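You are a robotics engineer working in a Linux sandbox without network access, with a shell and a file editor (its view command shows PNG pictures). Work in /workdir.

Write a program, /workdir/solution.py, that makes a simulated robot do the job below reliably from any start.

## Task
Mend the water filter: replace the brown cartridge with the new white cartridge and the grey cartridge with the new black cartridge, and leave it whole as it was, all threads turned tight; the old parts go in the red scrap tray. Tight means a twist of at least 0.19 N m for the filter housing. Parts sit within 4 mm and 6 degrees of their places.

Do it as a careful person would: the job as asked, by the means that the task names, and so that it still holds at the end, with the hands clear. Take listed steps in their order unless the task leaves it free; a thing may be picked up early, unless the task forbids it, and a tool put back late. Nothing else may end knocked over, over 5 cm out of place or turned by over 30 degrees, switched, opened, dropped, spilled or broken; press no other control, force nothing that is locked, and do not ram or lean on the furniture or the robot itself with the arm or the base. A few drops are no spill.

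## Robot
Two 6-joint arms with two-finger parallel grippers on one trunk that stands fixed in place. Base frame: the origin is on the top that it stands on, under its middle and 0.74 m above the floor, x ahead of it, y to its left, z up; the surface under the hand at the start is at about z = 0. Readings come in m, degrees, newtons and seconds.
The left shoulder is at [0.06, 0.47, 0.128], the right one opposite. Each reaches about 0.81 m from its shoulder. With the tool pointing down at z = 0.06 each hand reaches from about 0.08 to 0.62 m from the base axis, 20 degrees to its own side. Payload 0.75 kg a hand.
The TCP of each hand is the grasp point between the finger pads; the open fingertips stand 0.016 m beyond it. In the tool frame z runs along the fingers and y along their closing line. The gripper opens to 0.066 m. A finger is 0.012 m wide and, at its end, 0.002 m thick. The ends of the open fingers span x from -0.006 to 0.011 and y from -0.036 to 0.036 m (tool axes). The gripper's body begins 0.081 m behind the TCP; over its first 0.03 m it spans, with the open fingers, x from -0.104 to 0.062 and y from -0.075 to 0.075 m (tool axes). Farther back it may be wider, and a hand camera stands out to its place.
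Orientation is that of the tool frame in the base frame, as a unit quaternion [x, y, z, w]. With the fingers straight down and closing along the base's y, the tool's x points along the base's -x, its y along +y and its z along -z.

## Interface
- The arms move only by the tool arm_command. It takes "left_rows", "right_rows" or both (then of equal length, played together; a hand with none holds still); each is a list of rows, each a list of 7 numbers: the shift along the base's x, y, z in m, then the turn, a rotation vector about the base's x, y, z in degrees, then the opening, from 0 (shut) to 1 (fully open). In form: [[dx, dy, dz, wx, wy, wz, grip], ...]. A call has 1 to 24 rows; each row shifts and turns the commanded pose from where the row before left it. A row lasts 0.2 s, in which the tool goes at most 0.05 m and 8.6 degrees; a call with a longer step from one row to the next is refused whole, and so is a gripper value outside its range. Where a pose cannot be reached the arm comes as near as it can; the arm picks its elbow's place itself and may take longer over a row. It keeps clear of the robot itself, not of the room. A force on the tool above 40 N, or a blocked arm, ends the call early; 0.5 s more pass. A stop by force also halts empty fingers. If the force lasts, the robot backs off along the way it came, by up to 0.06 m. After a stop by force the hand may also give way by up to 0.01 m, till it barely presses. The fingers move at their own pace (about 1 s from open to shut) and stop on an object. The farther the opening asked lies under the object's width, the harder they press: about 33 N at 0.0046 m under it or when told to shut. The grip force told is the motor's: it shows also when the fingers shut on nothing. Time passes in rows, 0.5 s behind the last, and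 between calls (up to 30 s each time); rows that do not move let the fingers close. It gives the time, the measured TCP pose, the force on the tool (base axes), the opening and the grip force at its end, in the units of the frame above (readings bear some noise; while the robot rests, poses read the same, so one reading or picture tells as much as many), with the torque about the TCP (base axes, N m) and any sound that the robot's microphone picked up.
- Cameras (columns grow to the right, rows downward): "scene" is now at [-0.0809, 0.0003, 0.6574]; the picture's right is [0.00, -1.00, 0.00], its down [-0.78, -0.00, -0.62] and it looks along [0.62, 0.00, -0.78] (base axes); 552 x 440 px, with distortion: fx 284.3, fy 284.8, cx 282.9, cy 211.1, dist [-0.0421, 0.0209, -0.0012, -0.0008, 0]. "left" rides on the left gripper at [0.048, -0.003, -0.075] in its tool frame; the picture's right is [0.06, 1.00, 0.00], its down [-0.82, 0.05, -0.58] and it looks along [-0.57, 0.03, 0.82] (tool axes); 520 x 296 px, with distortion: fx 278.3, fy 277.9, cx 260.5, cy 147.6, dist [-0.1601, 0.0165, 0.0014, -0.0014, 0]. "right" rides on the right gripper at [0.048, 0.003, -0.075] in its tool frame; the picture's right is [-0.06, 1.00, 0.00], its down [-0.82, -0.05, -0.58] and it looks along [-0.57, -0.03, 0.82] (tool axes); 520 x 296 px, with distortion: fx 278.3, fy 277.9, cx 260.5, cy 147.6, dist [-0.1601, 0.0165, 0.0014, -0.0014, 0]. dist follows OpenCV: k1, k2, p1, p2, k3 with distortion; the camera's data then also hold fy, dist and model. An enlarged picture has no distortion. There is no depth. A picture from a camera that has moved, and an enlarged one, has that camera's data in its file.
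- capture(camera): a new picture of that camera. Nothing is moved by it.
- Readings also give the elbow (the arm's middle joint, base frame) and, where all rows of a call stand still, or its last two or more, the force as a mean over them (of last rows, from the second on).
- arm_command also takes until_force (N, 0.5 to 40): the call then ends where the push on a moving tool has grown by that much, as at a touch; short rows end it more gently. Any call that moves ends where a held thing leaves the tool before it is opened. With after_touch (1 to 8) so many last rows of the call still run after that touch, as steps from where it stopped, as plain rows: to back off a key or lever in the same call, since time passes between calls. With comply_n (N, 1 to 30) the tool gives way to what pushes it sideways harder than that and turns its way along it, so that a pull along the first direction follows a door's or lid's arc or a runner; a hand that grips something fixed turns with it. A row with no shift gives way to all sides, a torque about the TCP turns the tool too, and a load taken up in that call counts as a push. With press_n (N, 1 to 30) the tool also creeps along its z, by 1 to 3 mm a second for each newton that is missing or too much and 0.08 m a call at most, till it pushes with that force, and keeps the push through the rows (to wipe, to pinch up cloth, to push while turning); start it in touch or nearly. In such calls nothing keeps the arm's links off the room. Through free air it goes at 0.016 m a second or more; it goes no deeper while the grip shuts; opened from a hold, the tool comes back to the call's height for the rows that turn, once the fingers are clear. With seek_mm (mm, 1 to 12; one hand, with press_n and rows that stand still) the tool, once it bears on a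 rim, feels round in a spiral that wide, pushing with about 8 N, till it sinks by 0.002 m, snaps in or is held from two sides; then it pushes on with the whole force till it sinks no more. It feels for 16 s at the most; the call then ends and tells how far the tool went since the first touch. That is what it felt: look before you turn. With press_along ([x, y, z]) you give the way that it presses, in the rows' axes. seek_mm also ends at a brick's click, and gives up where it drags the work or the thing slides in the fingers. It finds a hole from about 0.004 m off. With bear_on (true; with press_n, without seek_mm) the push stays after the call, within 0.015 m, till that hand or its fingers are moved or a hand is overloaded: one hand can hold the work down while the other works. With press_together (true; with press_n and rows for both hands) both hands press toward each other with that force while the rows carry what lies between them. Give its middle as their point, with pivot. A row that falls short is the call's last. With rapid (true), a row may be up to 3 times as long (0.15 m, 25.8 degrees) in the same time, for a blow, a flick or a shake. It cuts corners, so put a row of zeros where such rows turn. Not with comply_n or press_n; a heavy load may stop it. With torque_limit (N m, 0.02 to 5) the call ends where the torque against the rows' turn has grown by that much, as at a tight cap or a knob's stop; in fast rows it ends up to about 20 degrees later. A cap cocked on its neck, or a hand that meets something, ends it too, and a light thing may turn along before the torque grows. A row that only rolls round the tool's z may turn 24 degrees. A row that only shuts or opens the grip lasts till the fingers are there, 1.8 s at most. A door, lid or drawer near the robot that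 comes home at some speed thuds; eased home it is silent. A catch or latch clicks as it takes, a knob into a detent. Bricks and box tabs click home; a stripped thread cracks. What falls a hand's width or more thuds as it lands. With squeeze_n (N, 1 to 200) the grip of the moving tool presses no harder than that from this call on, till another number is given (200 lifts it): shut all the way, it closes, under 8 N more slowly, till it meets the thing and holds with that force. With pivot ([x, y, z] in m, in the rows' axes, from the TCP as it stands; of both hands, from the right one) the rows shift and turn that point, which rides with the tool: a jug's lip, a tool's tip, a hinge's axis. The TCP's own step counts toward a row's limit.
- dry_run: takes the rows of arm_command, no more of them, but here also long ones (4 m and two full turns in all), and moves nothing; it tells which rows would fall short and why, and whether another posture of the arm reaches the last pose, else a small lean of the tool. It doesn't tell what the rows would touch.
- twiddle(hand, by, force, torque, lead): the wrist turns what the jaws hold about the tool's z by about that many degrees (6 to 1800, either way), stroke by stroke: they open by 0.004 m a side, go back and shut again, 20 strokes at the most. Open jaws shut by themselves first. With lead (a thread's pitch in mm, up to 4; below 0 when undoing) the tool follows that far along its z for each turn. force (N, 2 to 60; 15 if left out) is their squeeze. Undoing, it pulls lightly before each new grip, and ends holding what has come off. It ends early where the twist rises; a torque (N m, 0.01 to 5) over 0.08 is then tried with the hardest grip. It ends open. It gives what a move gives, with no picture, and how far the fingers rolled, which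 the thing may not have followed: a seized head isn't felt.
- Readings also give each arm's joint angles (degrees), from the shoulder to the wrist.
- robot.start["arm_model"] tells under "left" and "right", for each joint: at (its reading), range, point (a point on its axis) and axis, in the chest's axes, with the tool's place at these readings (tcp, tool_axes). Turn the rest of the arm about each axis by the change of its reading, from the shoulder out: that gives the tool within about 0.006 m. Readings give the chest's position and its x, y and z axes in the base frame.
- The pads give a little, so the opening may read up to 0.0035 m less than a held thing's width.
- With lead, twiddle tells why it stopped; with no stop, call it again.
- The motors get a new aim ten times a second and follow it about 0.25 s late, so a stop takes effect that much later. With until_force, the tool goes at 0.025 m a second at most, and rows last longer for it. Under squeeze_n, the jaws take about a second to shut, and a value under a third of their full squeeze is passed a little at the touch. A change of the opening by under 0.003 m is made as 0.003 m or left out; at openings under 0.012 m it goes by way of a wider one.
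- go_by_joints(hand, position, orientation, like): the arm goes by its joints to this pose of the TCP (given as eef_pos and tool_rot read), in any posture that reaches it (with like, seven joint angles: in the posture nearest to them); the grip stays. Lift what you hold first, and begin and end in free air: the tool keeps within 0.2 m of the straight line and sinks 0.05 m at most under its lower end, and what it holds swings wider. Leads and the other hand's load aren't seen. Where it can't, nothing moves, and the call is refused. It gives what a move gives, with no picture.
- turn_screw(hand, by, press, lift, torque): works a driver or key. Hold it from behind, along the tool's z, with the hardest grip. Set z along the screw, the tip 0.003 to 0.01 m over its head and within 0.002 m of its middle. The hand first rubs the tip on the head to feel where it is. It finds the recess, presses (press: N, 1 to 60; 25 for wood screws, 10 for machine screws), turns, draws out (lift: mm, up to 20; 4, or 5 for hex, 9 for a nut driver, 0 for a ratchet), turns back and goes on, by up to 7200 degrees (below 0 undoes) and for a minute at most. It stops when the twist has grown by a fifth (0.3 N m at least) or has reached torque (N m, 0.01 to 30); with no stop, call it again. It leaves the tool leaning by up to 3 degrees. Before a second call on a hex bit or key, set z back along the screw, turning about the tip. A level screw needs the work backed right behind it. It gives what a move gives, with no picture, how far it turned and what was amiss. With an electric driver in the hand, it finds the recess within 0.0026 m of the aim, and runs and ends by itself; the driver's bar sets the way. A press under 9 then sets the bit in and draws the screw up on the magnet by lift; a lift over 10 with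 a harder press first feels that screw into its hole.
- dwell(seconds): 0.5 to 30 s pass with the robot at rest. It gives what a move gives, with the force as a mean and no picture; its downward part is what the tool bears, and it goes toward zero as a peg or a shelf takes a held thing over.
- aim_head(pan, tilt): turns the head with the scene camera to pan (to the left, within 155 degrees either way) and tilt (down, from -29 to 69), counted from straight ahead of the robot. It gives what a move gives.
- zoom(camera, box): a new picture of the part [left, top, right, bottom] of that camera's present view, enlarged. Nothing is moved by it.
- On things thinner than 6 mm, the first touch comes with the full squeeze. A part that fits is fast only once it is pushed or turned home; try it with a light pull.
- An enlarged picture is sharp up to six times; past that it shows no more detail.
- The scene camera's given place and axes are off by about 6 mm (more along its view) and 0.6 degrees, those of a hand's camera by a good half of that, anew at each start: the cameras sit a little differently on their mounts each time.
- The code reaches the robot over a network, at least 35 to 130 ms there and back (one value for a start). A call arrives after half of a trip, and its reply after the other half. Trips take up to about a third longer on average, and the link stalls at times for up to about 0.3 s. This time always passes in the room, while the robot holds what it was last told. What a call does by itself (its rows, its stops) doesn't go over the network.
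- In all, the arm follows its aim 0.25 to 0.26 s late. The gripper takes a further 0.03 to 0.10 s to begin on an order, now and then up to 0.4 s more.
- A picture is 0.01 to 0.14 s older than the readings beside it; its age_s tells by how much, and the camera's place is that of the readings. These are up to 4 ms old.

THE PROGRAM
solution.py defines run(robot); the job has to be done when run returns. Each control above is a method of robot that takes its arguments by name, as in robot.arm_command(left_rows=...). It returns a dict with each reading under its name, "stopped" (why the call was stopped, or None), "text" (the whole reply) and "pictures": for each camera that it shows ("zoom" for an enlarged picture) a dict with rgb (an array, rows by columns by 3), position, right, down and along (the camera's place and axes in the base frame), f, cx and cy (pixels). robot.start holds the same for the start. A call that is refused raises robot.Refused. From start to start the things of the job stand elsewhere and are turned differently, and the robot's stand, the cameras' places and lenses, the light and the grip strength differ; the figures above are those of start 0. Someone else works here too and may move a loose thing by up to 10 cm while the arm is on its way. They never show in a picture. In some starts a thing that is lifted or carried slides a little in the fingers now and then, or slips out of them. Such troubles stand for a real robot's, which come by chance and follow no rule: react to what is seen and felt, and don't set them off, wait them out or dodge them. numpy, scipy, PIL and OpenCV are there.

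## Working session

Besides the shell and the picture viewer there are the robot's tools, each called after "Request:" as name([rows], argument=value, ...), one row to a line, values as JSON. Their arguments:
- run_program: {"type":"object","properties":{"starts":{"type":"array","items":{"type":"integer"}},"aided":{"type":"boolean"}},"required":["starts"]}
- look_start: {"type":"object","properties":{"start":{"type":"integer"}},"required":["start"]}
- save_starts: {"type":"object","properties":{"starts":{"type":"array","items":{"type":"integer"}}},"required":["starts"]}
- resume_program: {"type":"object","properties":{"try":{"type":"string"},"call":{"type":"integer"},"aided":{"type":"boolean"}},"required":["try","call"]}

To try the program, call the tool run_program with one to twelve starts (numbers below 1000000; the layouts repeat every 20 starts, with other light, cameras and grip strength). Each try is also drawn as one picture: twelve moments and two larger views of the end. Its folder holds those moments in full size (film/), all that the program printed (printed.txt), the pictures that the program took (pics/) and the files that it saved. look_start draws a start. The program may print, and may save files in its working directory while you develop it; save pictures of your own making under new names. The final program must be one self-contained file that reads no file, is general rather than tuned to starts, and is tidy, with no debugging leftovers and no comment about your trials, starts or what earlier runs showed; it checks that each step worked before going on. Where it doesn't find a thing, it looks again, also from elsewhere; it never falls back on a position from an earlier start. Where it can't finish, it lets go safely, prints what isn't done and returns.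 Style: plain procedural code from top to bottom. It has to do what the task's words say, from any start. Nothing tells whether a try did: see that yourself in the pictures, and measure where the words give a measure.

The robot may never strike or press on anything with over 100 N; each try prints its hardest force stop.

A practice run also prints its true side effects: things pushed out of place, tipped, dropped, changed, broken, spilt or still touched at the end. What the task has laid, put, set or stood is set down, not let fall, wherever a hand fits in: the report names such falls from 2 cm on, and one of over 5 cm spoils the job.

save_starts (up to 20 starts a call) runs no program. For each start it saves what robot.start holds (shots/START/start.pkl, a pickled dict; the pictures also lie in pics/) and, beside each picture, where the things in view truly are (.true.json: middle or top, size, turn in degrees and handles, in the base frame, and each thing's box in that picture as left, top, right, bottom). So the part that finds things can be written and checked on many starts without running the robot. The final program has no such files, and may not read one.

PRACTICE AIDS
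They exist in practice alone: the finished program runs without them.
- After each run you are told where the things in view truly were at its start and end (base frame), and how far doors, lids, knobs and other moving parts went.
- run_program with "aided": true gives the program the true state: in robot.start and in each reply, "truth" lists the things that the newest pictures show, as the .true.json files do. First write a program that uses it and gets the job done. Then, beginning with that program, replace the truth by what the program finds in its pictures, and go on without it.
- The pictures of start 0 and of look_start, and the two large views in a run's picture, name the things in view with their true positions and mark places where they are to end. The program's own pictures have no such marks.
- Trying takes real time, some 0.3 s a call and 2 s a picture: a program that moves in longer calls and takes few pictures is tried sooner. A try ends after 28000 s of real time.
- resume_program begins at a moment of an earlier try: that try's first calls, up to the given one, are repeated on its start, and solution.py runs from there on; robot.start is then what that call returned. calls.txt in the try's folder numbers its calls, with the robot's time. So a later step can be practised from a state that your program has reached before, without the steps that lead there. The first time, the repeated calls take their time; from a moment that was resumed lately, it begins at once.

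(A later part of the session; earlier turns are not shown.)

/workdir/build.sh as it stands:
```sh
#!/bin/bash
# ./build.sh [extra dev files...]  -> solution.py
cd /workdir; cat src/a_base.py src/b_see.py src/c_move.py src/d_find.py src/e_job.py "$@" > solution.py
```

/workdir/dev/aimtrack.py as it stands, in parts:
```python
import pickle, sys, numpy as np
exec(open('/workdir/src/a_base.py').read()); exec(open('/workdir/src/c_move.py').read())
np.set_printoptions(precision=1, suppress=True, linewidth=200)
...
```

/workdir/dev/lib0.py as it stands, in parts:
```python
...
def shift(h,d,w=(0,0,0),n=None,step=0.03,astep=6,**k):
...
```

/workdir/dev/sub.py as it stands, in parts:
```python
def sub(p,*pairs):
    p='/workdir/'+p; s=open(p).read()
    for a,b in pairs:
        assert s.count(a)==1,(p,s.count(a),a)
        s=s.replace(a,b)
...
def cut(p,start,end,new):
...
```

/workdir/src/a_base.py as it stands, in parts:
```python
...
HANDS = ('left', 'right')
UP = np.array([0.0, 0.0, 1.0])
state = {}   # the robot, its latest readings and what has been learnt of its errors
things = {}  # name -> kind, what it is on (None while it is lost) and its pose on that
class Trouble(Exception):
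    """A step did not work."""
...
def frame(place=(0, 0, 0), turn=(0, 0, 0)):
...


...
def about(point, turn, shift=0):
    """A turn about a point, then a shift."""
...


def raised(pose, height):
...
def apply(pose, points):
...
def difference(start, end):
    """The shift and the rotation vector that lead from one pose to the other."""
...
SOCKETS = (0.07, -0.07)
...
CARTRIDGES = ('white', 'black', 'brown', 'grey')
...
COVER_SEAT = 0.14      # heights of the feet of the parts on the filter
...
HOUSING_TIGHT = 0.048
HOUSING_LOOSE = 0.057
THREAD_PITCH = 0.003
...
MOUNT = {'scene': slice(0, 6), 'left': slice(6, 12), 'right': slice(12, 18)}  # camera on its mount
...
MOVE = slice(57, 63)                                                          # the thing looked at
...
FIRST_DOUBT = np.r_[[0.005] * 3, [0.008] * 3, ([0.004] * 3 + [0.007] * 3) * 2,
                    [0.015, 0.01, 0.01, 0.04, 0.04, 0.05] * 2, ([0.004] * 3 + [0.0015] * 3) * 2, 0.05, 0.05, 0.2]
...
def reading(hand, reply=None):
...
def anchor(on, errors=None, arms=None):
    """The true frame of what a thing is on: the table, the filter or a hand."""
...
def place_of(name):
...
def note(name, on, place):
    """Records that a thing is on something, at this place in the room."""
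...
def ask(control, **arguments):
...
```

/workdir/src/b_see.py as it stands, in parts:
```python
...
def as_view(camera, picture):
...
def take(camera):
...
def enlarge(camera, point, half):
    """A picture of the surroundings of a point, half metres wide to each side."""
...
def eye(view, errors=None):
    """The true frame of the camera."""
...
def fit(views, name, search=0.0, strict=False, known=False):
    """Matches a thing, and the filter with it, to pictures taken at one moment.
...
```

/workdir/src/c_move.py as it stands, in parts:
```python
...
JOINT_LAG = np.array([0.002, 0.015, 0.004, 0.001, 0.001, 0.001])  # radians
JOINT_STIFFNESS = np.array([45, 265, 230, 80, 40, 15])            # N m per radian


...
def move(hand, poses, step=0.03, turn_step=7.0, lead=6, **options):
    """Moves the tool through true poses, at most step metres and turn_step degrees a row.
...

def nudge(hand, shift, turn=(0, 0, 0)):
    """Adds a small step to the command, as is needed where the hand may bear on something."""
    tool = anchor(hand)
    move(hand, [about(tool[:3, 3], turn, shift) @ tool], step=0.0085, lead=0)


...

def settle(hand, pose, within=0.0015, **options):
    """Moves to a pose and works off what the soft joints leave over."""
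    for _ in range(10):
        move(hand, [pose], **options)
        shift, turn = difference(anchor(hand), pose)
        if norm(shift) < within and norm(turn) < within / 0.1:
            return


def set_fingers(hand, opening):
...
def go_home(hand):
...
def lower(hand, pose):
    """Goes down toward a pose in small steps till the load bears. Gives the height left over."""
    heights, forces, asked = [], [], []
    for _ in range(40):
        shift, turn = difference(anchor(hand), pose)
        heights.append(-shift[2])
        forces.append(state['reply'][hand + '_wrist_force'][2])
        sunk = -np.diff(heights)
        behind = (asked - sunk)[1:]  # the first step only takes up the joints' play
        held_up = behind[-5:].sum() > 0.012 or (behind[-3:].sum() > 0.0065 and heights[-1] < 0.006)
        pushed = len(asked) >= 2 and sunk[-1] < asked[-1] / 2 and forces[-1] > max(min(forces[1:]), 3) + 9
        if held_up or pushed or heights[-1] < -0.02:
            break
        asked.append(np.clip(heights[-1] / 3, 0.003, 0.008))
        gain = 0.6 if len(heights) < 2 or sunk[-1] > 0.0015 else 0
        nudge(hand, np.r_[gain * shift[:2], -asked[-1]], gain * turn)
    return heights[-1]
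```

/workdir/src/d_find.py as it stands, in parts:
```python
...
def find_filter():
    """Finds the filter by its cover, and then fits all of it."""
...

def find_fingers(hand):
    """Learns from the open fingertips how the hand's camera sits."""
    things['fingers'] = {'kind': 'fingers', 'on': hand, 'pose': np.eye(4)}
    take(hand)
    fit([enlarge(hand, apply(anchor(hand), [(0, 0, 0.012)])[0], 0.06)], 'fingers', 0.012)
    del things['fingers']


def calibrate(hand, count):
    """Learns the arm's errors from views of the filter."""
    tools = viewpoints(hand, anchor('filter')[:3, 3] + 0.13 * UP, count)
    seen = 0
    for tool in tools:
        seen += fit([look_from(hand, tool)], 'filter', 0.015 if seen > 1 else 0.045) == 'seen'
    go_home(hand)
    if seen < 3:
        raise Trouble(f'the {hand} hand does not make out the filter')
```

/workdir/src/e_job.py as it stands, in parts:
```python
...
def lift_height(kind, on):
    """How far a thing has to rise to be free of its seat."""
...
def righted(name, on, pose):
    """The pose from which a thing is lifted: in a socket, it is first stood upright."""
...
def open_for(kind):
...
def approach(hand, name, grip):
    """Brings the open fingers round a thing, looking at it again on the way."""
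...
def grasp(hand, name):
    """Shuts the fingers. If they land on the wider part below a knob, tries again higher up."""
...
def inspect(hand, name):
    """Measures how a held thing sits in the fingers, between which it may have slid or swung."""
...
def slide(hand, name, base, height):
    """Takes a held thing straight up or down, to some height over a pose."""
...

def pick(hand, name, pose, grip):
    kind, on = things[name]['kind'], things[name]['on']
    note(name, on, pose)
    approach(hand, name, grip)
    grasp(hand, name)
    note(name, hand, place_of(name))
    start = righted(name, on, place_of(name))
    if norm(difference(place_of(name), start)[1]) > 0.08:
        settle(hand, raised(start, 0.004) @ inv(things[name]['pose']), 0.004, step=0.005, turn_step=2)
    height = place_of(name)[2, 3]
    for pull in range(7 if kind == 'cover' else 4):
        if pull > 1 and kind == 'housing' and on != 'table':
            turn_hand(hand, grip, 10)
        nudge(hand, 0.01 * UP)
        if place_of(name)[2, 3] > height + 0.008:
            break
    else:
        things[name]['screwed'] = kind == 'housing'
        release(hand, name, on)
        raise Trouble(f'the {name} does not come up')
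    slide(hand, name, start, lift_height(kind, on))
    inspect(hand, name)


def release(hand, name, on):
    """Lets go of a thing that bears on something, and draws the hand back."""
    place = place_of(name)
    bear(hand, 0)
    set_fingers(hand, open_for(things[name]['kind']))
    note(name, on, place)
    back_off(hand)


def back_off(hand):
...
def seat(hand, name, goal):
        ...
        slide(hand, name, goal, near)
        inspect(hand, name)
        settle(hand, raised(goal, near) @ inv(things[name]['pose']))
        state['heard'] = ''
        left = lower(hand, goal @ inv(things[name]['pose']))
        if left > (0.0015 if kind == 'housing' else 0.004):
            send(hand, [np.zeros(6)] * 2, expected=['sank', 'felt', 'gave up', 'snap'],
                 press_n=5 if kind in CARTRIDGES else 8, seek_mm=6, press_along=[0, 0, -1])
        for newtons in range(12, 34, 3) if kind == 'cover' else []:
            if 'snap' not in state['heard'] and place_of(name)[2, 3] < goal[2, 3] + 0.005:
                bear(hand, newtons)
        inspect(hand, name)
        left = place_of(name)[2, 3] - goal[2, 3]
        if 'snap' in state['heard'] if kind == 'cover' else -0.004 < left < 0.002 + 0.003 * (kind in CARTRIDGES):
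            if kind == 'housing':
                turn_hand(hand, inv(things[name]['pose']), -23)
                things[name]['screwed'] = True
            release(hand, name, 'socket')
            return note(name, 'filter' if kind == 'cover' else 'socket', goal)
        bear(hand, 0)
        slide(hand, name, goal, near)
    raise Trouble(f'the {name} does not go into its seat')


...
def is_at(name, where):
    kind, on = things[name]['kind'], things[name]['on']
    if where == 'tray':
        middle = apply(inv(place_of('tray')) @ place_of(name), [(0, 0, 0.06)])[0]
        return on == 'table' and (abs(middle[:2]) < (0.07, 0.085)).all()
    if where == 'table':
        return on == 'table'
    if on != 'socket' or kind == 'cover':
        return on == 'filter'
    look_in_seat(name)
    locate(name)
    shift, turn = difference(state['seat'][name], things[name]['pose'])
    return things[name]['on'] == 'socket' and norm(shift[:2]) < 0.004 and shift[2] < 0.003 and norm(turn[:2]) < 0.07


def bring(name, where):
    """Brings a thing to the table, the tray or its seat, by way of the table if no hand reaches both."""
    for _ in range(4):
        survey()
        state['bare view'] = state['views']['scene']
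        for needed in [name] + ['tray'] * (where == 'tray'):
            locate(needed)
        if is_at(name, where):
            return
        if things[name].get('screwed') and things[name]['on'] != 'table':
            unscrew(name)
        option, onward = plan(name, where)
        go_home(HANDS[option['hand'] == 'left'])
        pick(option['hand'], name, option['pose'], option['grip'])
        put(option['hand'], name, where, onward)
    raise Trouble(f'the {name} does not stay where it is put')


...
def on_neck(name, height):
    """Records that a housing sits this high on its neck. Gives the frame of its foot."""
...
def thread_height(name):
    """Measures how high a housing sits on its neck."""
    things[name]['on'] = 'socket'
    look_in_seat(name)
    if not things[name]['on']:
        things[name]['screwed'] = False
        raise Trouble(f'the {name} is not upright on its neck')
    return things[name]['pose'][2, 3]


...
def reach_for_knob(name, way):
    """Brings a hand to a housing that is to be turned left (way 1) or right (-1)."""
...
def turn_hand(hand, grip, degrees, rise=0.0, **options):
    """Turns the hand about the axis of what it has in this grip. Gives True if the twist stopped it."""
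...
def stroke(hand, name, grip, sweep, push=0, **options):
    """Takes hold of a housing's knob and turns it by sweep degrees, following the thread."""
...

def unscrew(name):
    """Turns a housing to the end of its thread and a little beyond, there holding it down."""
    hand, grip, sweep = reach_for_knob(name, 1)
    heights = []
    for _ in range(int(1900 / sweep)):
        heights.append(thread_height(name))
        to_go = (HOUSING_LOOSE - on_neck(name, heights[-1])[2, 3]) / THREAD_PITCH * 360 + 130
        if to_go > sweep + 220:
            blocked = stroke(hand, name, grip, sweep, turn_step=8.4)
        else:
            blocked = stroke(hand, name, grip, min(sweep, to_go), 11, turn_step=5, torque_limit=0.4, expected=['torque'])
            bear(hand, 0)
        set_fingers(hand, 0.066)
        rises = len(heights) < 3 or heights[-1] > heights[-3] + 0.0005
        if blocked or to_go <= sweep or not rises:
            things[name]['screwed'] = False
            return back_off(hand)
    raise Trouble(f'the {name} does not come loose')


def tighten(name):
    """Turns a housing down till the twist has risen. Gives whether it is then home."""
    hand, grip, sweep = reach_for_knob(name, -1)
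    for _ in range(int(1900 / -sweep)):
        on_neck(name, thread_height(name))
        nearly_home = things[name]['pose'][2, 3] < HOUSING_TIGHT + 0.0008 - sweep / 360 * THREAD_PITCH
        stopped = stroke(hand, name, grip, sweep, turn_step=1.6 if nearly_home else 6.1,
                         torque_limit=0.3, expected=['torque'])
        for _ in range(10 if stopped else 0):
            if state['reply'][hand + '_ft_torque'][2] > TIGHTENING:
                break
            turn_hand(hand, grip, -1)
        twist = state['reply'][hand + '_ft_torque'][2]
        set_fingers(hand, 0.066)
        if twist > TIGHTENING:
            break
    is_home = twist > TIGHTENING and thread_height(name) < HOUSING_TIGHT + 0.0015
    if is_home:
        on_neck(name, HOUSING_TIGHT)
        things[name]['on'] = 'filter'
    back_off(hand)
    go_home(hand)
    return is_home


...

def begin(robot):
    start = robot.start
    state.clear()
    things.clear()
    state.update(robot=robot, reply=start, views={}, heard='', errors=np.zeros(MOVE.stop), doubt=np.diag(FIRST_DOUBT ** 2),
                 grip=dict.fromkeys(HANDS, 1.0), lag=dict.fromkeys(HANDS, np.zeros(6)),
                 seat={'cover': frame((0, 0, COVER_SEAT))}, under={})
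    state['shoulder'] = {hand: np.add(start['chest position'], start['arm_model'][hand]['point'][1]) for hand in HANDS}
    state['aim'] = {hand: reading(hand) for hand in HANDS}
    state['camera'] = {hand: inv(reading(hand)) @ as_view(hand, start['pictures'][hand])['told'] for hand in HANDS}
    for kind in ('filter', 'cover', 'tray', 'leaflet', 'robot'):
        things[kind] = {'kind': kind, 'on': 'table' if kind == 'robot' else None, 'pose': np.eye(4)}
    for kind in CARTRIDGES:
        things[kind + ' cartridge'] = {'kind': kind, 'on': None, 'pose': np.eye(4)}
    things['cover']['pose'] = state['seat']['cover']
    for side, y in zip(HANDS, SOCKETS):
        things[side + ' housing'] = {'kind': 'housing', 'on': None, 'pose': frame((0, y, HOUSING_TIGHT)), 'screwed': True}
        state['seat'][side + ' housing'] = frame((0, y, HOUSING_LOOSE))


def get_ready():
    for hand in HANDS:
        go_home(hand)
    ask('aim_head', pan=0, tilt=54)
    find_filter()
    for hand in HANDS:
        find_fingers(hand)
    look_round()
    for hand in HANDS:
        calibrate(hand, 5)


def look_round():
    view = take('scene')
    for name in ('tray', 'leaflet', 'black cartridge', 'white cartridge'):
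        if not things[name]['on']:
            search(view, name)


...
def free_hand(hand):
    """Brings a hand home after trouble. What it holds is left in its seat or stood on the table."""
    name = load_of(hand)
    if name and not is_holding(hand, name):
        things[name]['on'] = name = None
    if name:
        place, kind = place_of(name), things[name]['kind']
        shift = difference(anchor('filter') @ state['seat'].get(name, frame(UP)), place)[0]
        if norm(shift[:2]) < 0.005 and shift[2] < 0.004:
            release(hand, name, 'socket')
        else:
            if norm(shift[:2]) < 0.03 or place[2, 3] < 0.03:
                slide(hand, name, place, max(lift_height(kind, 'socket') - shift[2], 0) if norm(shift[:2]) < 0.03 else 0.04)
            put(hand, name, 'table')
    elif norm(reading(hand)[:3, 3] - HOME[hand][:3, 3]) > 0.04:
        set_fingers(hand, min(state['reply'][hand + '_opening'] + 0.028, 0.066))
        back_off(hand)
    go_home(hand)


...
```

```bash
cd /workdir && grep -h "FIT.*fingers" runs/02[89]_*/log.txt | awk '{print $7,$8,$9,$10}' | tr '\n' ';'; grep "FIT" runs/029_start37/log.txt | head -14 | cut -c1-120; python3 dev/replay.py 029_start37 2 3
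```

```text
m/v/w 136/140/240 sur 1;m/v/w 148/150/240 sur 1;m/v/w 140/144/240 sur 3;m/v/w 141/147/240 sur 3;m/v/w 143/151/240 sur 1;m/v/w 147/154/240 sur 1;m/v/w 141/151/240 sur 1;m/v/w 147/149/240 sur 3;m/v/w 124/148/240 sur 3;m/v/w 144/153/240 sur 2;m/v/w 144/150/240 sur 1;m/v/w 140/146/240 sur 3;m/v/w 138/146/240 sur 1;m/v/w 139/149/240 sur 1;m/v/w 147/150/240 sur 1;m/v/w 148/155/240 sur 1;m/v/w 147/152/240 sur 3;m/v/w 149/153/240 sur 1;m/v/w 139/145/240 sur 3;m/v/w 150/155/240 sur 4;m/v/w 142/149/240 sur 3;m/v/w 145/153/240 sur 1;m/v/w 141/147/240 sur 1;m/v/w 148/153/240 sur 2;m/v/w 136/140/240 sur 1;m/v/w 148/150/240 sur 1;m/v/w 141/151/240 sur 1;m/v/w 147/154/240 sur 1;m/v/w 143/152/240 sur 1;m/v/w 147/149/240 sur 3;m/v/w 143/149/240 sur 1;m/v/w 140/148/240 sur 3;m/v/w 148/151/240 sur 1;m/v/w 148/155/240 sur 1;m/v/w 147/152/240 sur 3;m/v/w 150/154/240 sur 1;m/v/w 143/148/240 sur 1;m/v/w 149/154/240 sur 2;m/v/w 145/148/240 sur 1;m/v/w 135/151/240 sur 2;m/v/w 145/150/240 sur 3;m/v/w 141/152/240 sur 1;m/v/w 143/149/240 sur 2;m/v/w 82/155/240 sur 0;m/v/w 135/152/240 sur 1;m/v/w 139/143/240 sur 28;m/v/w 141/146/240 sur 1;m/v/w 138/143/240 sur 6;m/v/w 143/148/240 sur 2;m/v/w 136/154/240 sur 2;  FIT001 filter filter ['sceneZ'] -> seen m/v/w 473/525/532 sur 3 c=[ 0.3813 -0.0368  0.115 ] tilt=0.0 ERR=[1.3 3.2 0. ]
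  FIT002 fingers left ['leftZ'] -> seen m/v/w 143/149/240 sur 2  cpu 0.4
  FIT003 fingers right ['rightZ'] -> seen m/v/w 82/155/240 sur 0  cpu 0.5
  FIT004 tray table ['sceneZ'] -> seen m/v/w 167/204/204 sur 3 c=[ 0.3245 -0.4199  0.02  ] tilt=0.0 yaw=0.1 ERR=[4.5 0.1
  FIT005 leaflet table ['sceneZ'] -> seen m/v/w 74/83/83 sur 1 c=[0.6436 0.2143 0.133 ] tilt=0.0 yaw=3.5 cpu 0.3
  FIT006 black cartridge table ['sceneZ'] -> seen m/v/w 188/198/211 sur 0 c=[0.4252 0.1466 0.06  ] tilt=0.0 ERR=[2.2 2.6
  FIT007 white cartridge table ['sceneZ'] -> seen m/v/w 146/162/162 sur 0 c=[0.1304 0.0467 0.06  ] tilt=0.0 ERR=[2.4 3.7
  FIT008 filter filter ['left'] -> seen m/v/w 215/274/395 sur 3 c=[ 0.3799 -0.0397  0.115 ] tilt=0.0 ERR=[-0.1  0.3  0. 
  FIT009 filter filter ['left'] -> seen m/v/w 250/309/364 sur 1 c=[ 0.3797 -0.0394  0.115 ] tilt=0.0 ERR=[-0.3  0.6  0. 
  FIT010 filter filter ['left'] -> seen m/v/w 195/232/312 sur 1 c=[ 0.3794 -0.0393  0.115 ] tilt=0.0 ERR=[-0.6  0.7  0. 
  FIT011 filter filter ['left'] -> seen m/v/w 166/217/362 sur 1 c=[ 0.3795 -0.039   0.115 ] tilt=0.0 ERR=[-0.5  1.   0. 
  FIT012 filter filter ['left'] -> seen m/v/w 132/169/292 sur 2 c=[ 0.3795 -0.0389  0.115 ] tilt=0.0 ERR=[-0.5  1.1  0. 
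  FIT013 filter filter ['right'] -> seen m/v/w 125/156/215 sur 15 c=[ 0.3833 -0.0363  0.115 ] tilt=0.0 ERR=[3.3 3.7 0. ]
  FIT014 filter filter ['right'] -> gone m/v/w 113/213/282 sur 110 c=[ 0.3833 -0.0363  0.115 ] tilt=0.0 ERR=[3.3 3.7 0. 
FIT001 fingers left ['leftZ'] -> seen m/v/w 143/149/240 sur 2  cpu 0.3
FIT002 fingers right ['rightZ'] -> seen m/v/w 82/155/240 sur 0  cpu 0.4
```

View /workdir/pics/z.png

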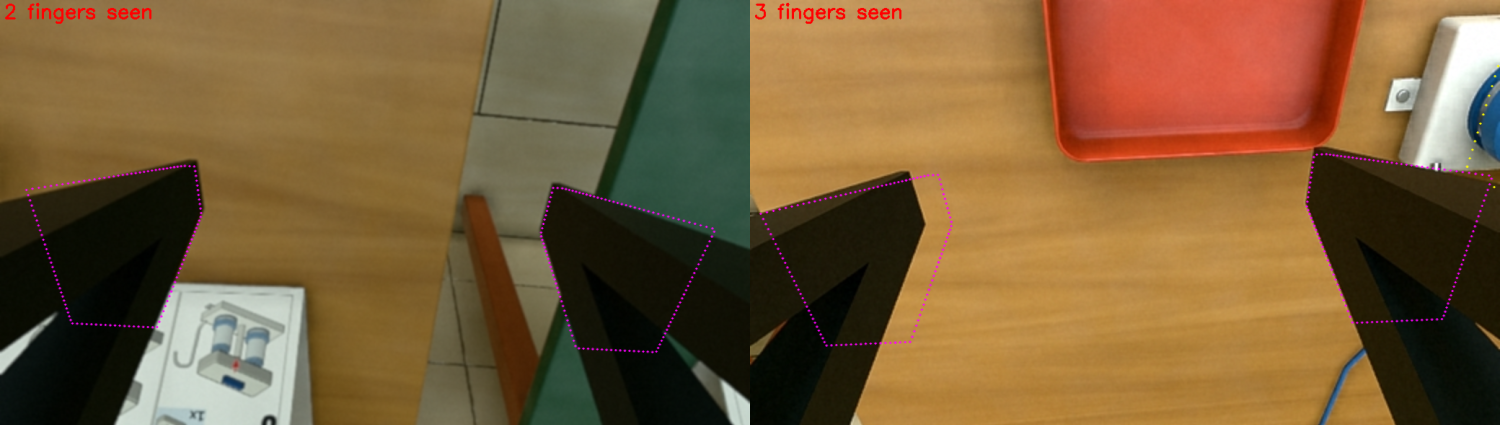

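```bash
cd /workdir && cat > /tmp/e1.py <<'E'
exec(open('/workdir/dev/sub.py').read())
c='/workdir/src/c_move.py'; e='/workdir/src/e_job.py'; d='/workdir/src/d_find.py'
sub(c, ("JOINT_STIFFNESS = np.array([45, 265, 230, 80, 40, 15])            # N m per radian\n", ""))
cut(c, "def nudge(", "def settle(", '''def nudge(hand, shift, turn=(0, 0, 0), **options):
    """Adds a small step to the command, as is needed where the hand may bear on something."""
    tool = anchor(hand)
    return move(hand, [about(tool[:3, 3], turn, shift) @ tool], step=0.0085, lead=0, **options)


def push_of(hand):
    """The force with which the hand presses down; negative where it pulls."""
    return state['reply'][hand + '_wrist_force'][2]


def gentle_step(hand):
    """A step up that changes the push by about 3 N: the arm is softer the farther it reaches."""
    return UP * (0.0005 + 0.011 * norm((reading(hand)[:3, 3] - state['shoulder'][hand])[:2]) ** 2)


def bear(hand, newtons, until='the end'):
    """Presses down, or eases off, till the hand bears with this force or a sound is heard."""
    way = np.sign(push_of(hand) - newtons)
    for _ in range(25):
        if way * (push_of(hand) - newtons) < 1 or until in state['heard']:
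            break
        if nudge(hand, way * gentle_step(hand), expected=['limit']):
            break
    if not newtons:
        state['lag'][hand] = np.zeros(6)


''')
sub(c, ("forces.append(state['reply'][hand + '_wrist_force'][2])", "forces.append(push_of(hand))"),
 ("        held_up = behind[-5:].sum() > 0.012 or (behind[-3:].sum() > 0.0065 and heights[-1] < 0.006)\n",
  "        held_up = (behind[-8:].sum() > (0.012 if forces[-1] > 7 else 0.026)\n                   or (behind[-3:].sum() > 0.0065 and heights[-1] < 0.006))\n"))
cut(d, "def find_fingers(", "def calibrate(", '''def find_fingers(hand):
    """Learns from the open fingertips how the hand's camera sits."""
    things['fingers'] = {'kind': 'fingers', 'on': hand, 'pose': np.eye(4)}
    take(hand)
    view = enlarge(hand, apply(anchor(hand), [(0, 0, 0.012)])[0], 0.06)
    for forward in (0, 0.005, -0.005, 0.01, -0.01, 0):
        state['errors'][MOUNT[hand]][2] = forward
        if fit([view], 'fingers', 0.012, strict=True) == 'seen':
            break
    del things['fingers']


''')
cut(e, "def pick(", "def release(", '''def comes_up(hand, name, grip, on):
    """Pulls at a thing, step by step, till it rises. A housing on its neck is coaxed, not forced."""
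    height, on_thread = place_of(name)[2, 3], things[name]['kind'] == 'housing' and on != 'table'
    for _ in range(24):
        if on_thread and push_of(hand) < -17:
            turn_hand(hand, grip, 10)
        stopped = nudge(hand, gentle_step(hand) * (2 if push_of(hand) > -12 else 1), expected=['limit'])
        if place_of(name)[2, 3] > height + 0.008:
            return True
        if stopped or push_of(hand) < (-25 if on_thread else -36):
            break
    return False


def pick(hand, name, pose, grip):
    kind, on = things[name]['kind'], things[name]['on']
    note(name, on, pose)
    approach(hand, name, grip)
    grasp(hand, name)
    note(name, hand, place_of(name))
    start = righted(name, on, place_of(name))
    if norm(difference(place_of(name), start)[1]) > 0.08:
        settle(hand, raised(start, 0.004) @ inv(things[name]['pose']), 0.004, step=0.005, turn_step=2)
    if not comes_up(hand, name, grip, on):
        things[name]['fast'] = kind == 'housing'
        release(hand, name, on)
        raise Trouble(f'the {name} does not come up')
    slide(hand, name, start, lift_height(kind, on))
    inspect(hand, name)


''')
sub(e, ("""    place = place_of(name)
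    bear(hand, 0)
    set_fingers(hand, open_for(things[name]['kind']))
    note(name, on, place)
""", """    bear(hand, 0)
    note(name, on, place_of(name))
    set_fingers(hand, open_for(things[name]['kind']))
"""),
("""        for newtons in range(12, 34, 3) if kind == 'cover' else []:
            if 'snap' not in state['heard'] and place_of(name)[2, 3] < goal[2, 3] + 0.005:
                bear(hand, newtons)
""", """        if kind == 'cover' and place_of(name)[2, 3] < goal[2, 3] + 0.005:
            bear(hand, 35, until='snap')
            bear(hand, 0)
"""),
("""                things[name]['screwed'] = True
            release(hand, name, 'socket')
            return note(name, 'filter' if kind == 'cover' else 'socket', goal)
""", """            release(hand, name, 'socket')
            things[name]['fast'] = kind not in CARTRIDGES and 'pop' not in state['heard']
            return note(name, 'socket', goal)
"""),
("""    if on != 'socket' or kind == 'cover':
        return on == 'filter'
""", """    if on != 'socket' or (kind == 'cover' and not things[name]['fast']):
        return on == 'filter'
"""),
("        if things[name].get('screwed') and things[name]['on'] != 'table':\n            unscrew(name)\n",
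 "        if things[name]['kind'] == 'housing' and things[name]['fast'] and things[name]['on'] != 'table':\n            unscrew(name)\n        things[name]['fast'] = False\n"),
("        things[name]['screwed'] = False\n        raise Trouble(f'the {name} is not upright", "        things[name]['fast'] = False\n        raise Trouble(f'the {name} is not upright"),
("""        if norm(shift[:2]) < 0.005 and shift[2] < 0.004:
            release""", """        if norm(shift[:2]) < 0.006 and shift[2] < 0.012:
            lower(hand, raised(anchor(hand), -shift[2]))
            release"""),
)
cut(e, "def unscrew(", "def tighten(", '''def unscrew(name):
    """Turns a housing to the end of its thread and a little beyond, there holding it down.

    What is left to turn is both counted and measured; it is done when both agree.
    """
    hand, grip, sweep = reach_for_knob(name, 1)
    heights, turned = [], 0
    for _ in range(int(2000 / sweep)):
        heights.append(on_neck(name, thread_height(name))[2, 3])
        counted, measured = (HOUSING_LOOSE - np.array(heights)[[0, -1]]) / THREAD_PITCH * 360 + (150 - turned, 80)
        degrees = min(max(counted, measured), sweep)
        if min(counted, measured) > sweep + 200:
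            blocked = stroke(hand, name, grip, degrees, turn_step=8.4)
        else:
            blocked = stroke(hand, name, grip, degrees, 11, turn_step=5, torque_limit=0.4, expected=['torque'])
            bear(hand, 0)
        set_fingers(hand, 0.066)
        turned += degrees
        rises = len(heights) < 3 or heights[-1] > heights[-3] + 0.0005
        if blocked or (counted <= sweep and (measured <= sweep or not rises)):
            return back_off(hand)
    raise Trouble(f'the {name} does not come loose')


''')
cut(e, "def begin(", "def look_round(", '''def begin(robot):
    start = robot.start
    state.update(robot=robot, reply=start, views={}, heard='', grip=dict.fromkeys(HANDS, 1.0),
                 lag=dict.fromkeys(HANDS, np.zeros(6)))
    state['shoulder'] = {hand: np.add(start['chest position'], start['arm_model'][hand]['point'][1]) for hand in HANDS}
    state['aim'] = {hand: reading(hand) for hand in HANDS}
    state['camera'] = {hand: inv(reading(hand)) @ as_view(hand, start['pictures'][hand])['told'] for hand in HANDS}


def start_afresh():
    """Sets up the things as not yet found, and the robot's errors as not yet known."""
    state.update(errors=np.zeros(MOVE.stop), doubt=np.diag(FIRST_DOUBT ** 2), under={},
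                 seat={'cover': frame((0, 0, COVER_SEAT))})
    for kind in ('filter', 'cover', 'tray', 'leaflet', 'robot'):
        things[kind] = {'kind': kind, 'on': 'table' if kind == 'robot' else None, 'pose': np.eye(4)}
    for kind in CARTRIDGES:
        things[kind + ' cartridge'] = {'kind': kind, 'on': None, 'pose': np.eye(4)}
    things['cover'].update(pose=state['seat']['cover'], fast=True)
    for side, y in zip(HANDS, SOCKETS):
        things[side + ' housing'] = {'kind': 'housing', 'on': None, 'pose': frame((0, y, HOUSING_TIGHT)), 'fast': True}
        state['seat'][side + ' housing'] = frame((0, y, HOUSING_LOOSE))


def get_ready():
    start_afresh()
    for hand in HANDS:
        go_home(hand)
    ask('aim_head', pan=0, tilt=54)
    find_filter()
    for hand in HANDS:
        find_fingers(hand)
    look_round()
    for hand in HANDS:
        calibrate(hand, 5)


''')
E
python3 /tmp/e1.py && grep -n "screwed\|'fast'" src/*.py | cut -c1-160; cat dev/sub.py
```

```text
def sub(p,*pairs):
    p='/workdir/'+p; s=open(p).read()
    for a,b in pairs:
        assert s.count(a)==1,(p,s.count(a),a)
        s=s.replace(a,b)
    open(p,'w').write(s)
def cut(p,start,end,new):
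    p='/workdir/'+p; s=open(p).read(); a=s.index(start); b=s.index(end,a) if end else len(s)
    open(p,'w').write(s[:a]+new+s[b:])Traceback (most recent call last):
  File "/tmp/e1.py", line 3, in <module>
    sub(c, ("JOINT_STIFFNESS = np.array([45, 265, 230, 80, 40, 15])            # N m per radian\n", ""))
    ~~~^^^^^^^^^^^^^^^^^^^^^^^^^^^^^^^^^^^^^^^^^^^^^^^^^^^^^^^^^^^^^^^^^^^^^^^^^^^^^^^^^^^^^^^^^^^^^^^^^
  File "<string>", line 2, in sub
FileNotFoundError: [Errno 2] No such file or directory: '/workdir//workdir/src/c_move.py'
```

```bash
cd /workdir && sed -i "s#c='/workdir/src/c_move.py'; e='/workdir/src/e_job.py'; d='/workdir/src/d_find.py'#c='src/c_move.py'; e='src/e_job.py'; d='src/d_find.py'#; s/until='the end'/until=None/; s/ or until in state\['heard'\]/ or (until and until in state['heard'])/" /tmp/e1.py && python3 /tmp/e1.py && grep -n "screwed\|'fast'" src/*.py | cut -c1-160; ./build.sh dev/tail.py; python3 -m pyflakes solution.py 2>&1 | head
```

```text
src/e_job.py:209:        things[name]['fast'] = kind == 'housing'
src/e_job.py:282:            things[name]['fast'] = kind not in CARTRIDGES and 'pop' not in state['heard']
src/e_job.py:302:    if on != 'socket' or (kind == 'cover' and not things[name]['fast']):
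src/e_job.py:319:        if things[name]['kind'] == 'housing' and things[name]['fast'] and things[name]['on'] != 'table':
src/e_job.py:321:        things[name]['fast'] = False
src/e_job.py:343:        things[name]['fast'] = False
src/e_job.py:469:        things[side + ' housing'] = {'kind': 'housing', 'on': None, 'pose': frame((0, y, HOUSING_TIGHT)), 'fast': True}
python3.13: No module named pyflakes
```

Request:
run_program(starts=[26,37,38,40,41,42,43,44,45,47,49,52], aided=true)

```text
start 26: the program ran to its end; ended at 1332 s after 978 calls; force stops 0; side effects: none; picture: runs/031_start26/film.png
truly, at the start (base frame, m): white cartridge middle [0.195, 0.315, 0.06], turned 78.0 degrees; black cartridge middle [0.075, 0.184, 0.06], turned 107.0 degrees; filter housing middle [0.33, 0.11, 0.115], turned -90.0 degrees; filter housing middle [0.33, -0.03, 0.115], turned -90.0 degrees; white filter cover middle [0.33, 0.04, 0.176], turned -90.0 degrees; brown cartridge middle [0.33, 0.11, 0.096], turned -90.0 degrees; grey cartridge middle [0.33, -0.03, 0.096], turned -90.0 degrees; red scrap tray top [0.27, -0.27, 0.004], turned -90.0 degrees; red scrap tray middle [0.27, -0.27, 0.02], turned -90.0 degrees; leaflet middle [0.542, 0.298, 0.133], turned -95.0 degrees
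truly, at the end (base frame, m): white cartridge middle [0.329, 0.109, 0.096], turned 74.0 degrees; black cartridge middle [0.329, -0.029, 0.096], turned 123.0 degrees; filter housing middle [0.33, 0.11, 0.115], turned 77.0 degrees; filter housing middle [0.33, -0.03, 0.115], turned 57.0 degrees; white filter cover middle [0.33, 0.04, 0.176], turned -89.0 degrees; brown cartridge middle [0.272, -0.316, 0.064], turned -165.0 degrees; grey cartridge middle [0.272, -0.225, 0.064], turned -75.0 degrees; red scrap tray top [0.27, -0.27, 0.004], turned -90.0 degrees; red scrap tray middle [0.27, -0.27, 0.02], turned -90.0 degrees; leaflet middle [0.542, 0.298, 0.133], turned -95.0 degrees
The filter is mended.
calls 978 clock 1328.7 cpu 168

start 37: the program ran to its end; ended at 1534 s after 1115 calls; force stops 0; side effects: none; picture: runs/031_start37/film.png
truly, at the start (base frame, m): white cartridge middle [0.128, 0.043, 0.06], turned 37.0 degrees; black cartridge middle [0.423, 0.144, 0.06], turned 30.0 degrees; filter housing middle [0.38, -0.04, 0.115], turned -90.0 degrees; filter housing middle [0.38, -0.18, 0.115], turned -90.0 degrees; white filter cover middle [0.38, -0.11, 0.176], turned -90.0 degrees; brown cartridge middle [0.38, -0.04, 0.096], turned -90.0 degrees; grey cartridge middle [0.38, -0.18, 0.096], turned -90.0 degrees; red scrap tray top [0.32, -0.42, 0.004], turned -90.0 degrees; red scrap tray middle [0.32, -0.42, 0.02], turned -90.0 degrees
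truly, at the end (base frame, m): white cartridge middle [0.379, -0.04, 0.096], turned 2.0 degrees; black cartridge middle [0.379, -0.181, 0.096], turned -126.0 degrees; filter housing middle [0.38, -0.04, 0.115], turned 66.0 degrees; filter housing middle [0.38, -0.18, 0.115], turned 46.0 degrees; white filter cover middle [0.379, -0.11, 0.176], turned -91.0 degrees; brown cartridge middle [0.321, -0.464, 0.064], turned -165.0 degrees; grey cartridge middle [0.319, -0.376, 0.064], turned -149.0 degrees; red scrap tray top [0.32, -0.42, 0.004], turned -90.0 degrees; red scrap tray middle [0.32, -0.42, 0.02], turned -90.0 degrees
Trouble: the right hand does not make out the filter
The filter is mended.
calls 1115 clock 1530.7 cpu 215

start 38: the program ran to its end; ended at 1019 s after 713 calls; force stops 0; side effects: none; picture: runs/031_start38/film.png
truly, at the start (base frame, m): white cartridge middle [0.168, 0.107, 0.06], turned 0.0 degrees; black cartridge middle [0.222, -0.009, 0.06], turned 119.0 degrees; filter housing middle [0.38, 0.01, 0.115], turned -90.0 degrees; filter housing middle [0.38, -0.13, 0.115], turned -90.0 degrees; white filter cover middle [0.38, -0.06, 0.176], turned -90.0 degrees; brown cartridge middle [0.38, 0.01, 0.096], turned -90.0 degrees; grey cartridge middle [0.38, -0.13, 0.096], turned -90.0 degrees; red scrap tray top [0.32, -0.37, 0.004], turned -90.0 degrees; red scrap tray middle [0.32, -0.37, 0.02], turned -90.0 degrees
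truly, at the end (base frame, m): white cartridge middle [0.168, 0.107, 0.06], turned 0.0 degrees; black cartridge middle [0.222, -0.009, 0.06], turned 119.0 degrees; filter housing middle [0.51, -0.001, 0.034], turned 26.0 degrees; filter housing middle [0.159, -0.298, 0.067], turned 60.0 degrees; white filter cover middle [0.1, -0.181, 0.036], turned -149.0 degrees; brown cartridge middle [0.479, 0.027, 0.041], turned -12.0 degrees; grey cartridge middle [0.38, -0.13, 0.096], turned -90.0 degrees; red scrap tray top [0.32, -0.37, 0.004], turned -90.0 degrees; red scrap tray middle [0.32, -0.37, 0.02], turned -90.0 degrees
Trouble: the left housing is not upright on its neck
Trouble: the brown cartridge is not where it was
Trouble: no hand can move the brown cartridge
Trouble: no hand can move the brown cartridge
Trouble: the right hand has no hold of the brown cartridge
Trouble: the brown cartridge is not where it was
Not done: scrapping the brown cartridge, fitting the white cartridge, scrapping the grey cartridge, fitting the black cartridge, screwing the left housing on, screwing the right housing on, putting the cover on, checking on the brown cartridge, checking on the grey cartridge
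calls 713 clock 1018.5 cpu 313

start 40: the program ran to its end; ended at 1388 s after 1005 calls; force stops 0; side effects: none; picture: runs/031_start40/film.png
truly, at the start (base frame, m): white cartridge middle [0.144, 0.128, 0.06], turned 6.0 degrees; black cartridge middle [0.356, 0.31, 0.06], turned 30.0 degrees; filter housing middle [0.33, 0.16, 0.115], turned -90.0 degrees; filter housing middle [0.33, 0.02, 0.115], turned -90.0 degrees; white filter cover middle [0.33, 0.09, 0.176], turned -90.0 degrees; brown cartridge middle [0.33, 0.16, 0.096], turned -90.0 degrees; grey cartridge middle [0.33, 0.02, 0.096], turned -90.0 degrees; red scrap tray top [0.27, -0.22, 0.004], turned -90.0 degrees; red scrap tray middle [0.27, -0.22, 0.02], turned -90.0 degrees; leaflet middle [0.569, 0.396, 0.133], turned -100.0 degrees
truly, at the end (base frame, m): white cartridge middle [0.33, 0.16, 0.096], turned 14.0 degrees; black cartridge middle [0.33, 0.02, 0.096], turned -8.0 degrees; filter housing middle [0.33, 0.16, 0.115], turned 27.0 degrees; filter housing middle [0.33, 0.02, 0.115], turned 169.0 degrees; white filter cover middle [0.33, 0.09, 0.176], turned -90.0 degrees; brown cartridge middle [0.27, -0.176, 0.064], turned -75.0 degrees; grey cartridge middle [0.276, -0.266, 0.064], turned -42.0 degrees; red scrap tray top [0.27, -0.22, 0.004], turned -90.0 degrees; leaflet middle [0.569, 0.396, 0.133], turned -100.0 degrees; red scrap tray middle [0.27, -0.22, 0.02], turned -90.0 degrees
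Trouble: the left housing is not where it was
The filter is mended.
calls 1005 clock 1385.0 cpu 168

start 41: the program ran to its end; ended at 1369 s after 966 calls; force stops 0; side effects: none; picture: runs/031_start41/film.png
truly, at the start (base frame, m): white cartridge middle [0.392, 0.1, 0.06], turned 75.0 degrees; black cartridge middle [0.238, 0.075, 0.06], turned 151.0 degrees; filter housing middle [0.38, -0.04, 0.115], turned -90.0 degrees; filter housing middle [0.38, -0.18, 0.115], turned -90.0 degrees; white filter cover middle [0.38, -0.11, 0.176], turned -90.0 degrees; brown cartridge middle [0.38, -0.04, 0.096], turned -90.0 degrees; grey cartridge middle [0.38, -0.18, 0.096], turned -90.0 degrees; red scrap tray top [0.32, -0.42, 0.004], turned -90.0 degrees; red scrap tray middle [0.32, -0.42, 0.02], turned -90.0 degrees
truly, at the end (base frame, m): white cartridge middle [0.381, -0.039, 0.096], turned 85.0 degrees; black cartridge middle [0.38, -0.179, 0.096], turned 121.0 degrees; filter housing middle [0.38, -0.04, 0.115], turned 126.0 degrees; filter housing middle [0.38, -0.18, 0.115], turned 58.0 degrees; white filter cover middle [0.38, -0.11, 0.176], turned -90.0 degrees; brown cartridge middle [0.323, -0.465, 0.064], turned -166.0 degrees; grey cartridge middle [0.324, -0.374, 0.064], turned -149.0 degrees; red scrap tray top [0.32, -0.42, 0.004], turned -90.0 degrees; red scrap tray middle [0.32, -0.42, 0.02], turned -90.0 degrees
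The filter is mended.
calls 966 clock 1365.9 cpu 168

start 42: the program ran to its end; ended at 1301 s after 958 calls; force stops 0; side effects: none; picture: runs/031_start42/film.png
truly, at the start (base frame, m): white cartridge middle [0.114, 0.023, 0.06], turned 35.0 degrees; black cartridge middle [0.216, -0.071, 0.06], turned 1.0 degrees; filter housing middle [0.33, -0.04, 0.115], turned -90.0 degrees; filter housing middle [0.33, -0.18, 0.115], turned -90.0 degrees; white filter cover middle [0.33, -0.11, 0.176], turned -90.0 degrees; brown cartridge middle [0.33, -0.04, 0.096], turned -90.0 degrees; grey cartridge middle [0.33, -0.18, 0.096], turned -90.0 degrees; red scrap tray top [0.27, -0.42, 0.004], turned -90.0 degrees; red scrap tray middle [0.27, -0.42, 0.02], turned -90.0 degrees; leaflet middle [0.539, 0.241, 0.133], turned -89.0 degrees
truly, at the end (base frame, m): white cartridge middle [0.33, -0.039, 0.096], turned 80.0 degrees; black cartridge middle [0.33, -0.179, 0.096], turned 62.0 degrees; filter housing middle [0.33, -0.04, 0.115], turned 52.0 degrees; filter housing middle [0.33, -0.18, 0.115], turned 44.0 degrees; white filter cover middle [0.33, -0.11, 0.176], turned -90.0 degrees; brown cartridge middle [0.272, -0.463, 0.064], turned -147.0 degrees; grey cartridge middle [0.273, -0.374, 0.064], turned -148.0 degrees; red scrap tray top [0.27, -0.42, 0.004], turned -90.0 degrees; red scrap tray middle [0.27, -0.42, 0.02], turned -90.0 degrees; leaflet middle [0.539, 0.241, 0.133], turned -89.0 degrees
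The filter is mended.
calls 958 clock 1297.8 cpu 175

start 43: the program ran to its end; ended at 1319 s after 975 calls; force stops 0; side effects: none; picture: runs/031_start43/film.png
truly, at the start (base frame, m): white cartridge middle [0.266, 0.282, 0.06], turned 170.0 degrees; black cartridge middle [0.388, 0.268, 0.06], turned 130.0 degrees; filter housing middle [0.33, 0.11, 0.115], turned -90.0 degrees; filter housing middle [0.33, -0.03, 0.115], turned -90.0 degrees; white filter cover middle [0.33, 0.04, 0.176], turned -90.0 degrees; brown cartridge middle [0.33, 0.11, 0.096], turned -90.0 degrees; grey cartridge middle [0.33, -0.03, 0.096], turned -90.0 degrees; red scrap tray top [0.27, -0.27, 0.004], turned -90.0 degrees; red scrap tray middle [0.27, -0.27, 0.02], turned -90.0 degrees; leaflet middle [0.607, 0.309, 0.133], turned -77.0 degrees
truly, at the end (base frame, m): white cartridge middle [0.329, 0.11, 0.096], turned 159.0 degrees; black cartridge middle [0.33, -0.031, 0.096], turned 78.0 degrees; filter housing middle [0.33, 0.11, 0.115], turned 59.0 degrees; filter housing middle [0.33, -0.03, 0.115], turned 49.0 degrees; white filter cover middle [0.33, 0.04, 0.176], turned -89.0 degrees; brown cartridge middle [0.272, -0.314, 0.064], turned -104.0 degrees; grey cartridge middle [0.272, -0.225, 0.064], turned -145.0 degrees; red scrap tray top [0.27, -0.27, 0.004], turned -90.0 degrees; red scrap tray middle [0.27, -0.27, 0.02], turned -90.0 degrees
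The filter is mended.
calls 975 clock 1315.5 cpu 161

start 44: the program ran to its end; ended at 1264 s after 941 calls; force stops 0; side effects: none; picture: runs/031_start44/film.png
truly, at the start (base frame, m): white cartridge middle [0.22, -0.055, 0.06], turned 158.0 degrees; black cartridge middle [0.23, 0.124, 0.06], turned 170.0 degrees; filter housing middle [0.33, -0.04, 0.115], turned -90.0 degrees; filter housing middle [0.33, -0.18, 0.115], turned -90.0 degrees; white filter cover middle [0.33, -0.11, 0.176], turned -90.0 degrees; brown cartridge middle [0.33, -0.04, 0.096], turned -90.0 degrees; grey cartridge middle [0.33, -0.18, 0.096], turned -90.0 degrees; red scrap tray top [0.27, -0.42, 0.004], turned -90.0 degrees; red scrap tray middle [0.27, -0.42, 0.02], turned -90.0 degrees
truly, at the end (base frame, m): white cartridge middle [0.33, -0.041, 0.096], turned 135.0 degrees; black cartridge middle [0.33, -0.179, 0.096], turned 151.0 degrees; filter housing middle [0.33, -0.04, 0.115], turned 11.0 degrees; filter housing middle [0.33, -0.18, 0.115], turned 42.0 degrees; white filter cover middle [0.33, -0.111, 0.176], turned -90.0 degrees; brown cartridge middle [0.271, -0.465, 0.064], turned -146.0 degrees; grey cartridge middle [0.272, -0.373, 0.064], turned -144.0 degrees; red scrap tray top [0.27, -0.42, 0.004], turned -90.0 degrees; red scrap tray middle [0.27, -0.42, 0.02], turned -90.0 degrees
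The filter is mended.
calls 941 clock 1260.6 cpu 167

start 45: the program ran to its end; ended at 1361 s after 1008 calls; force stops 0; side effects: none; picture: runs/031_start45/film.png
truly, at the start (base frame, m): white cartridge middle [0.422, 0.033, 0.06], turned -120.0 degrees; black cartridge middle [0.281, 0.277, 0.06], turned -124.0 degrees; filter housing middle [0.33, 0.06, 0.115], turned -90.0 degrees; filter housing middle [0.33, -0.08, 0.115], turned -90.0 degrees; white filter cover middle [0.33, -0.01, 0.176], turned -90.0 degrees; brown cartridge middle [0.33, 0.06, 0.096], turned -90.0 degrees; grey cartridge middle [0.33, -0.08, 0.096], turned -90.0 degrees; red scrap tray top [0.27, -0.32, 0.004], turned -90.0 degrees; red scrap tray middle [0.27, -0.32, 0.02], turned -90.0 degrees
truly, at the end (base frame, m): white cartridge middle [0.33, 0.061, 0.096], turned -116.0 degrees; black cartridge middle [0.33, -0.08, 0.096], turned -122.0 degrees; filter housing middle [0.33, 0.06, 0.115], turned 64.0 degrees; filter housing middle [0.33, -0.08, 0.115], turned 37.0 degrees; white filter cover middle [0.33, -0.01, 0.176], turned -91.0 degrees; brown cartridge middle [0.272, -0.364, 0.064], turned -137.0 degrees; grey cartridge middle [0.27, -0.275, 0.064], turned -150.0 degrees; red scrap tray top [0.27, -0.32, 0.004], turned -90.0 degrees; red scrap tray middle [0.27, -0.32, 0.02], turned -90.0 degrees
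The filter is mended.
calls 1008 clock 1357.7 cpu 165

start 47: the program ran to its end; ended at 1305 s after 960 calls; force stops 0; side effects: none; picture: runs/031_start47/film.png
truly, at the start (base frame, m): white cartridge middle [0.104, 0.087, 0.06], turned 147.0 degrees; black cartridge middle [0.252, 0.039, 0.06], turned -102.0 degrees; filter housing middle [0.33, 0.16, 0.115], turned -90.0 degrees; filter housing middle [0.33, 0.02, 0.115], turned -90.0 degrees; white filter cover middle [0.33, 0.09, 0.176], turned -90.0 degrees; brown cartridge middle [0.33, 0.16, 0.096], turned -90.0 degrees; grey cartridge middle [0.33, 0.02, 0.096], turned -90.0 degrees; red scrap tray top [0.27, -0.22, 0.004], turned -90.0 degrees; red scrap tray middle [0.27, -0.22, 0.02], turned -90.0 degrees; leaflet middle [0.59, 0.353, 0.133], turned -86.0 degrees
truly, at the end (base frame, m): white cartridge middle [0.329, 0.16, 0.096], turned 141.0 degrees; black cartridge middle [0.33, 0.021, 0.096], turned -137.0 degrees; filter housing middle [0.33, 0.16, 0.115], turned 59.0 degrees; filter housing middle [0.33, 0.02, 0.115], turned 52.0 degrees; white filter cover middle [0.33, 0.09, 0.176], turned -90.0 degrees; brown cartridge middle [0.271, -0.174, 0.064], turned -75.0 degrees; grey cartridge middle [0.272, -0.265, 0.064], turned -60.0 degrees; red scrap tray top [0.27, -0.22, 0.004], turned -90.0 degrees; leaflet middle [0.59, 0.353, 0.133], turned -86.0 degrees; red scrap tray middle [0.27, -0.22, 0.02], turned -90.0 degrees
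The filter is mended.
calls 960 clock 1301.8 cpu 167

start 49: the program ran to its end; ended at 1376 s after 988 calls; force stops 0; side effects: none; picture: runs/031_start49/film.png
truly, at the start (base frame, m): white cartridge middle [0.268, 0.078, 0.06], turned -145.0 degrees; black cartridge middle [0.311, 0.225, 0.06], turned -136.0 degrees; filter housing middle [0.38, 0.06, 0.115], turned -90.0 degrees; filter housing middle [0.38, -0.08, 0.115], turned -90.0 degrees; white filter cover middle [0.38, -0.01, 0.176], turned -90.0 degrees; brown cartridge middle [0.38, 0.06, 0.096], turned -90.0 degrees; grey cartridge middle [0.38, -0.08, 0.096], turned -90.0 degrees; red scrap tray top [0.32, -0.32, 0.004], turned -90.0 degrees; red scrap tray middle [0.32, -0.32, 0.02], turned -90.0 degrees
truly, at the end (base frame, m): white cartridge middle [0.38, 0.06, 0.096], turned -144.0 degrees; black cartridge middle [0.379, -0.081, 0.096], turned 148.0 degrees; filter housing middle [0.38, 0.06, 0.115], turned 56.0 degrees; filter housing middle [0.38, -0.08, 0.115], turned 38.0 degrees; white filter cover middle [0.38, -0.01, 0.176], turned -90.0 degrees; brown cartridge middle [0.324, -0.366, 0.064], turned 180.0 degrees; grey cartridge middle [0.323, -0.275, 0.064], turned -148.0 degrees; red scrap tray top [0.32, -0.32, 0.004], turned -90.0 degrees; red scrap tray middle [0.32, -0.32, 0.02], turned -90.0 degrees; leaflet middle [0.611, 0.323, 0.133], turned -81.0 degrees
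The filter is mended.
calls 988 clock 1373.0 cpu 191

start 52: the program ran to its end; ended at 1505 s after 1088 calls; force stops 0; side effects: none; picture: runs/031_start52/film.png
truly, at the start (base frame, m): white cartridge middle [0.387, 0.315, 0.06], turned -67.0 degrees; black cartridge middle [0.203, 0.133, 0.06], turned 126.0 degrees; filter housing middle [0.38, 0.11, 0.115], turned -90.0 degrees; filter housing middle [0.38, -0.03, 0.115], turned -90.0 degrees; white filter cover middle [0.38, 0.04, 0.176], turned -90.0 degrees; brown cartridge middle [0.38, 0.11, 0.096], turned -90.0 degrees; grey cartridge middle [0.38, -0.03, 0.096], turned -90.0 degrees; red scrap tray top [0.32, -0.27, 0.004], turned -90.0 degrees; red scrap tray middle [0.32, -0.27, 0.02], turned -90.0 degrees; leaflet middle [0.596, 0.282, 0.133], turned -100.0 degrees
truly, at the end (base frame, m): white cartridge middle [0.379, 0.11, 0.096], turned -96.0 degrees; black cartridge middle [0.379, -0.03, 0.096], turned 96.0 degrees; filter housing middle [0.38, 0.11, 0.115], turned 51.0 degrees; filter housing middle [0.38, -0.03, 0.115], turned 52.0 degrees; white filter cover middle [0.379, 0.04, 0.176], turned -89.0 degrees; brown cartridge middle [0.32, -0.316, 0.064], turned -152.0 degrees; grey cartridge middle [0.32, -0.224, 0.064], turned -77.0 degrees; red scrap tray top [0.32, -0.27, 0.004], turned -90.0 degrees; red scrap tray middle [0.32, -0.27, 0.02], turned -90.0 degrees
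Trouble: the right housing does not come up
The filter is mended.
calls 1088 clock 1501.4 cpu 188
```

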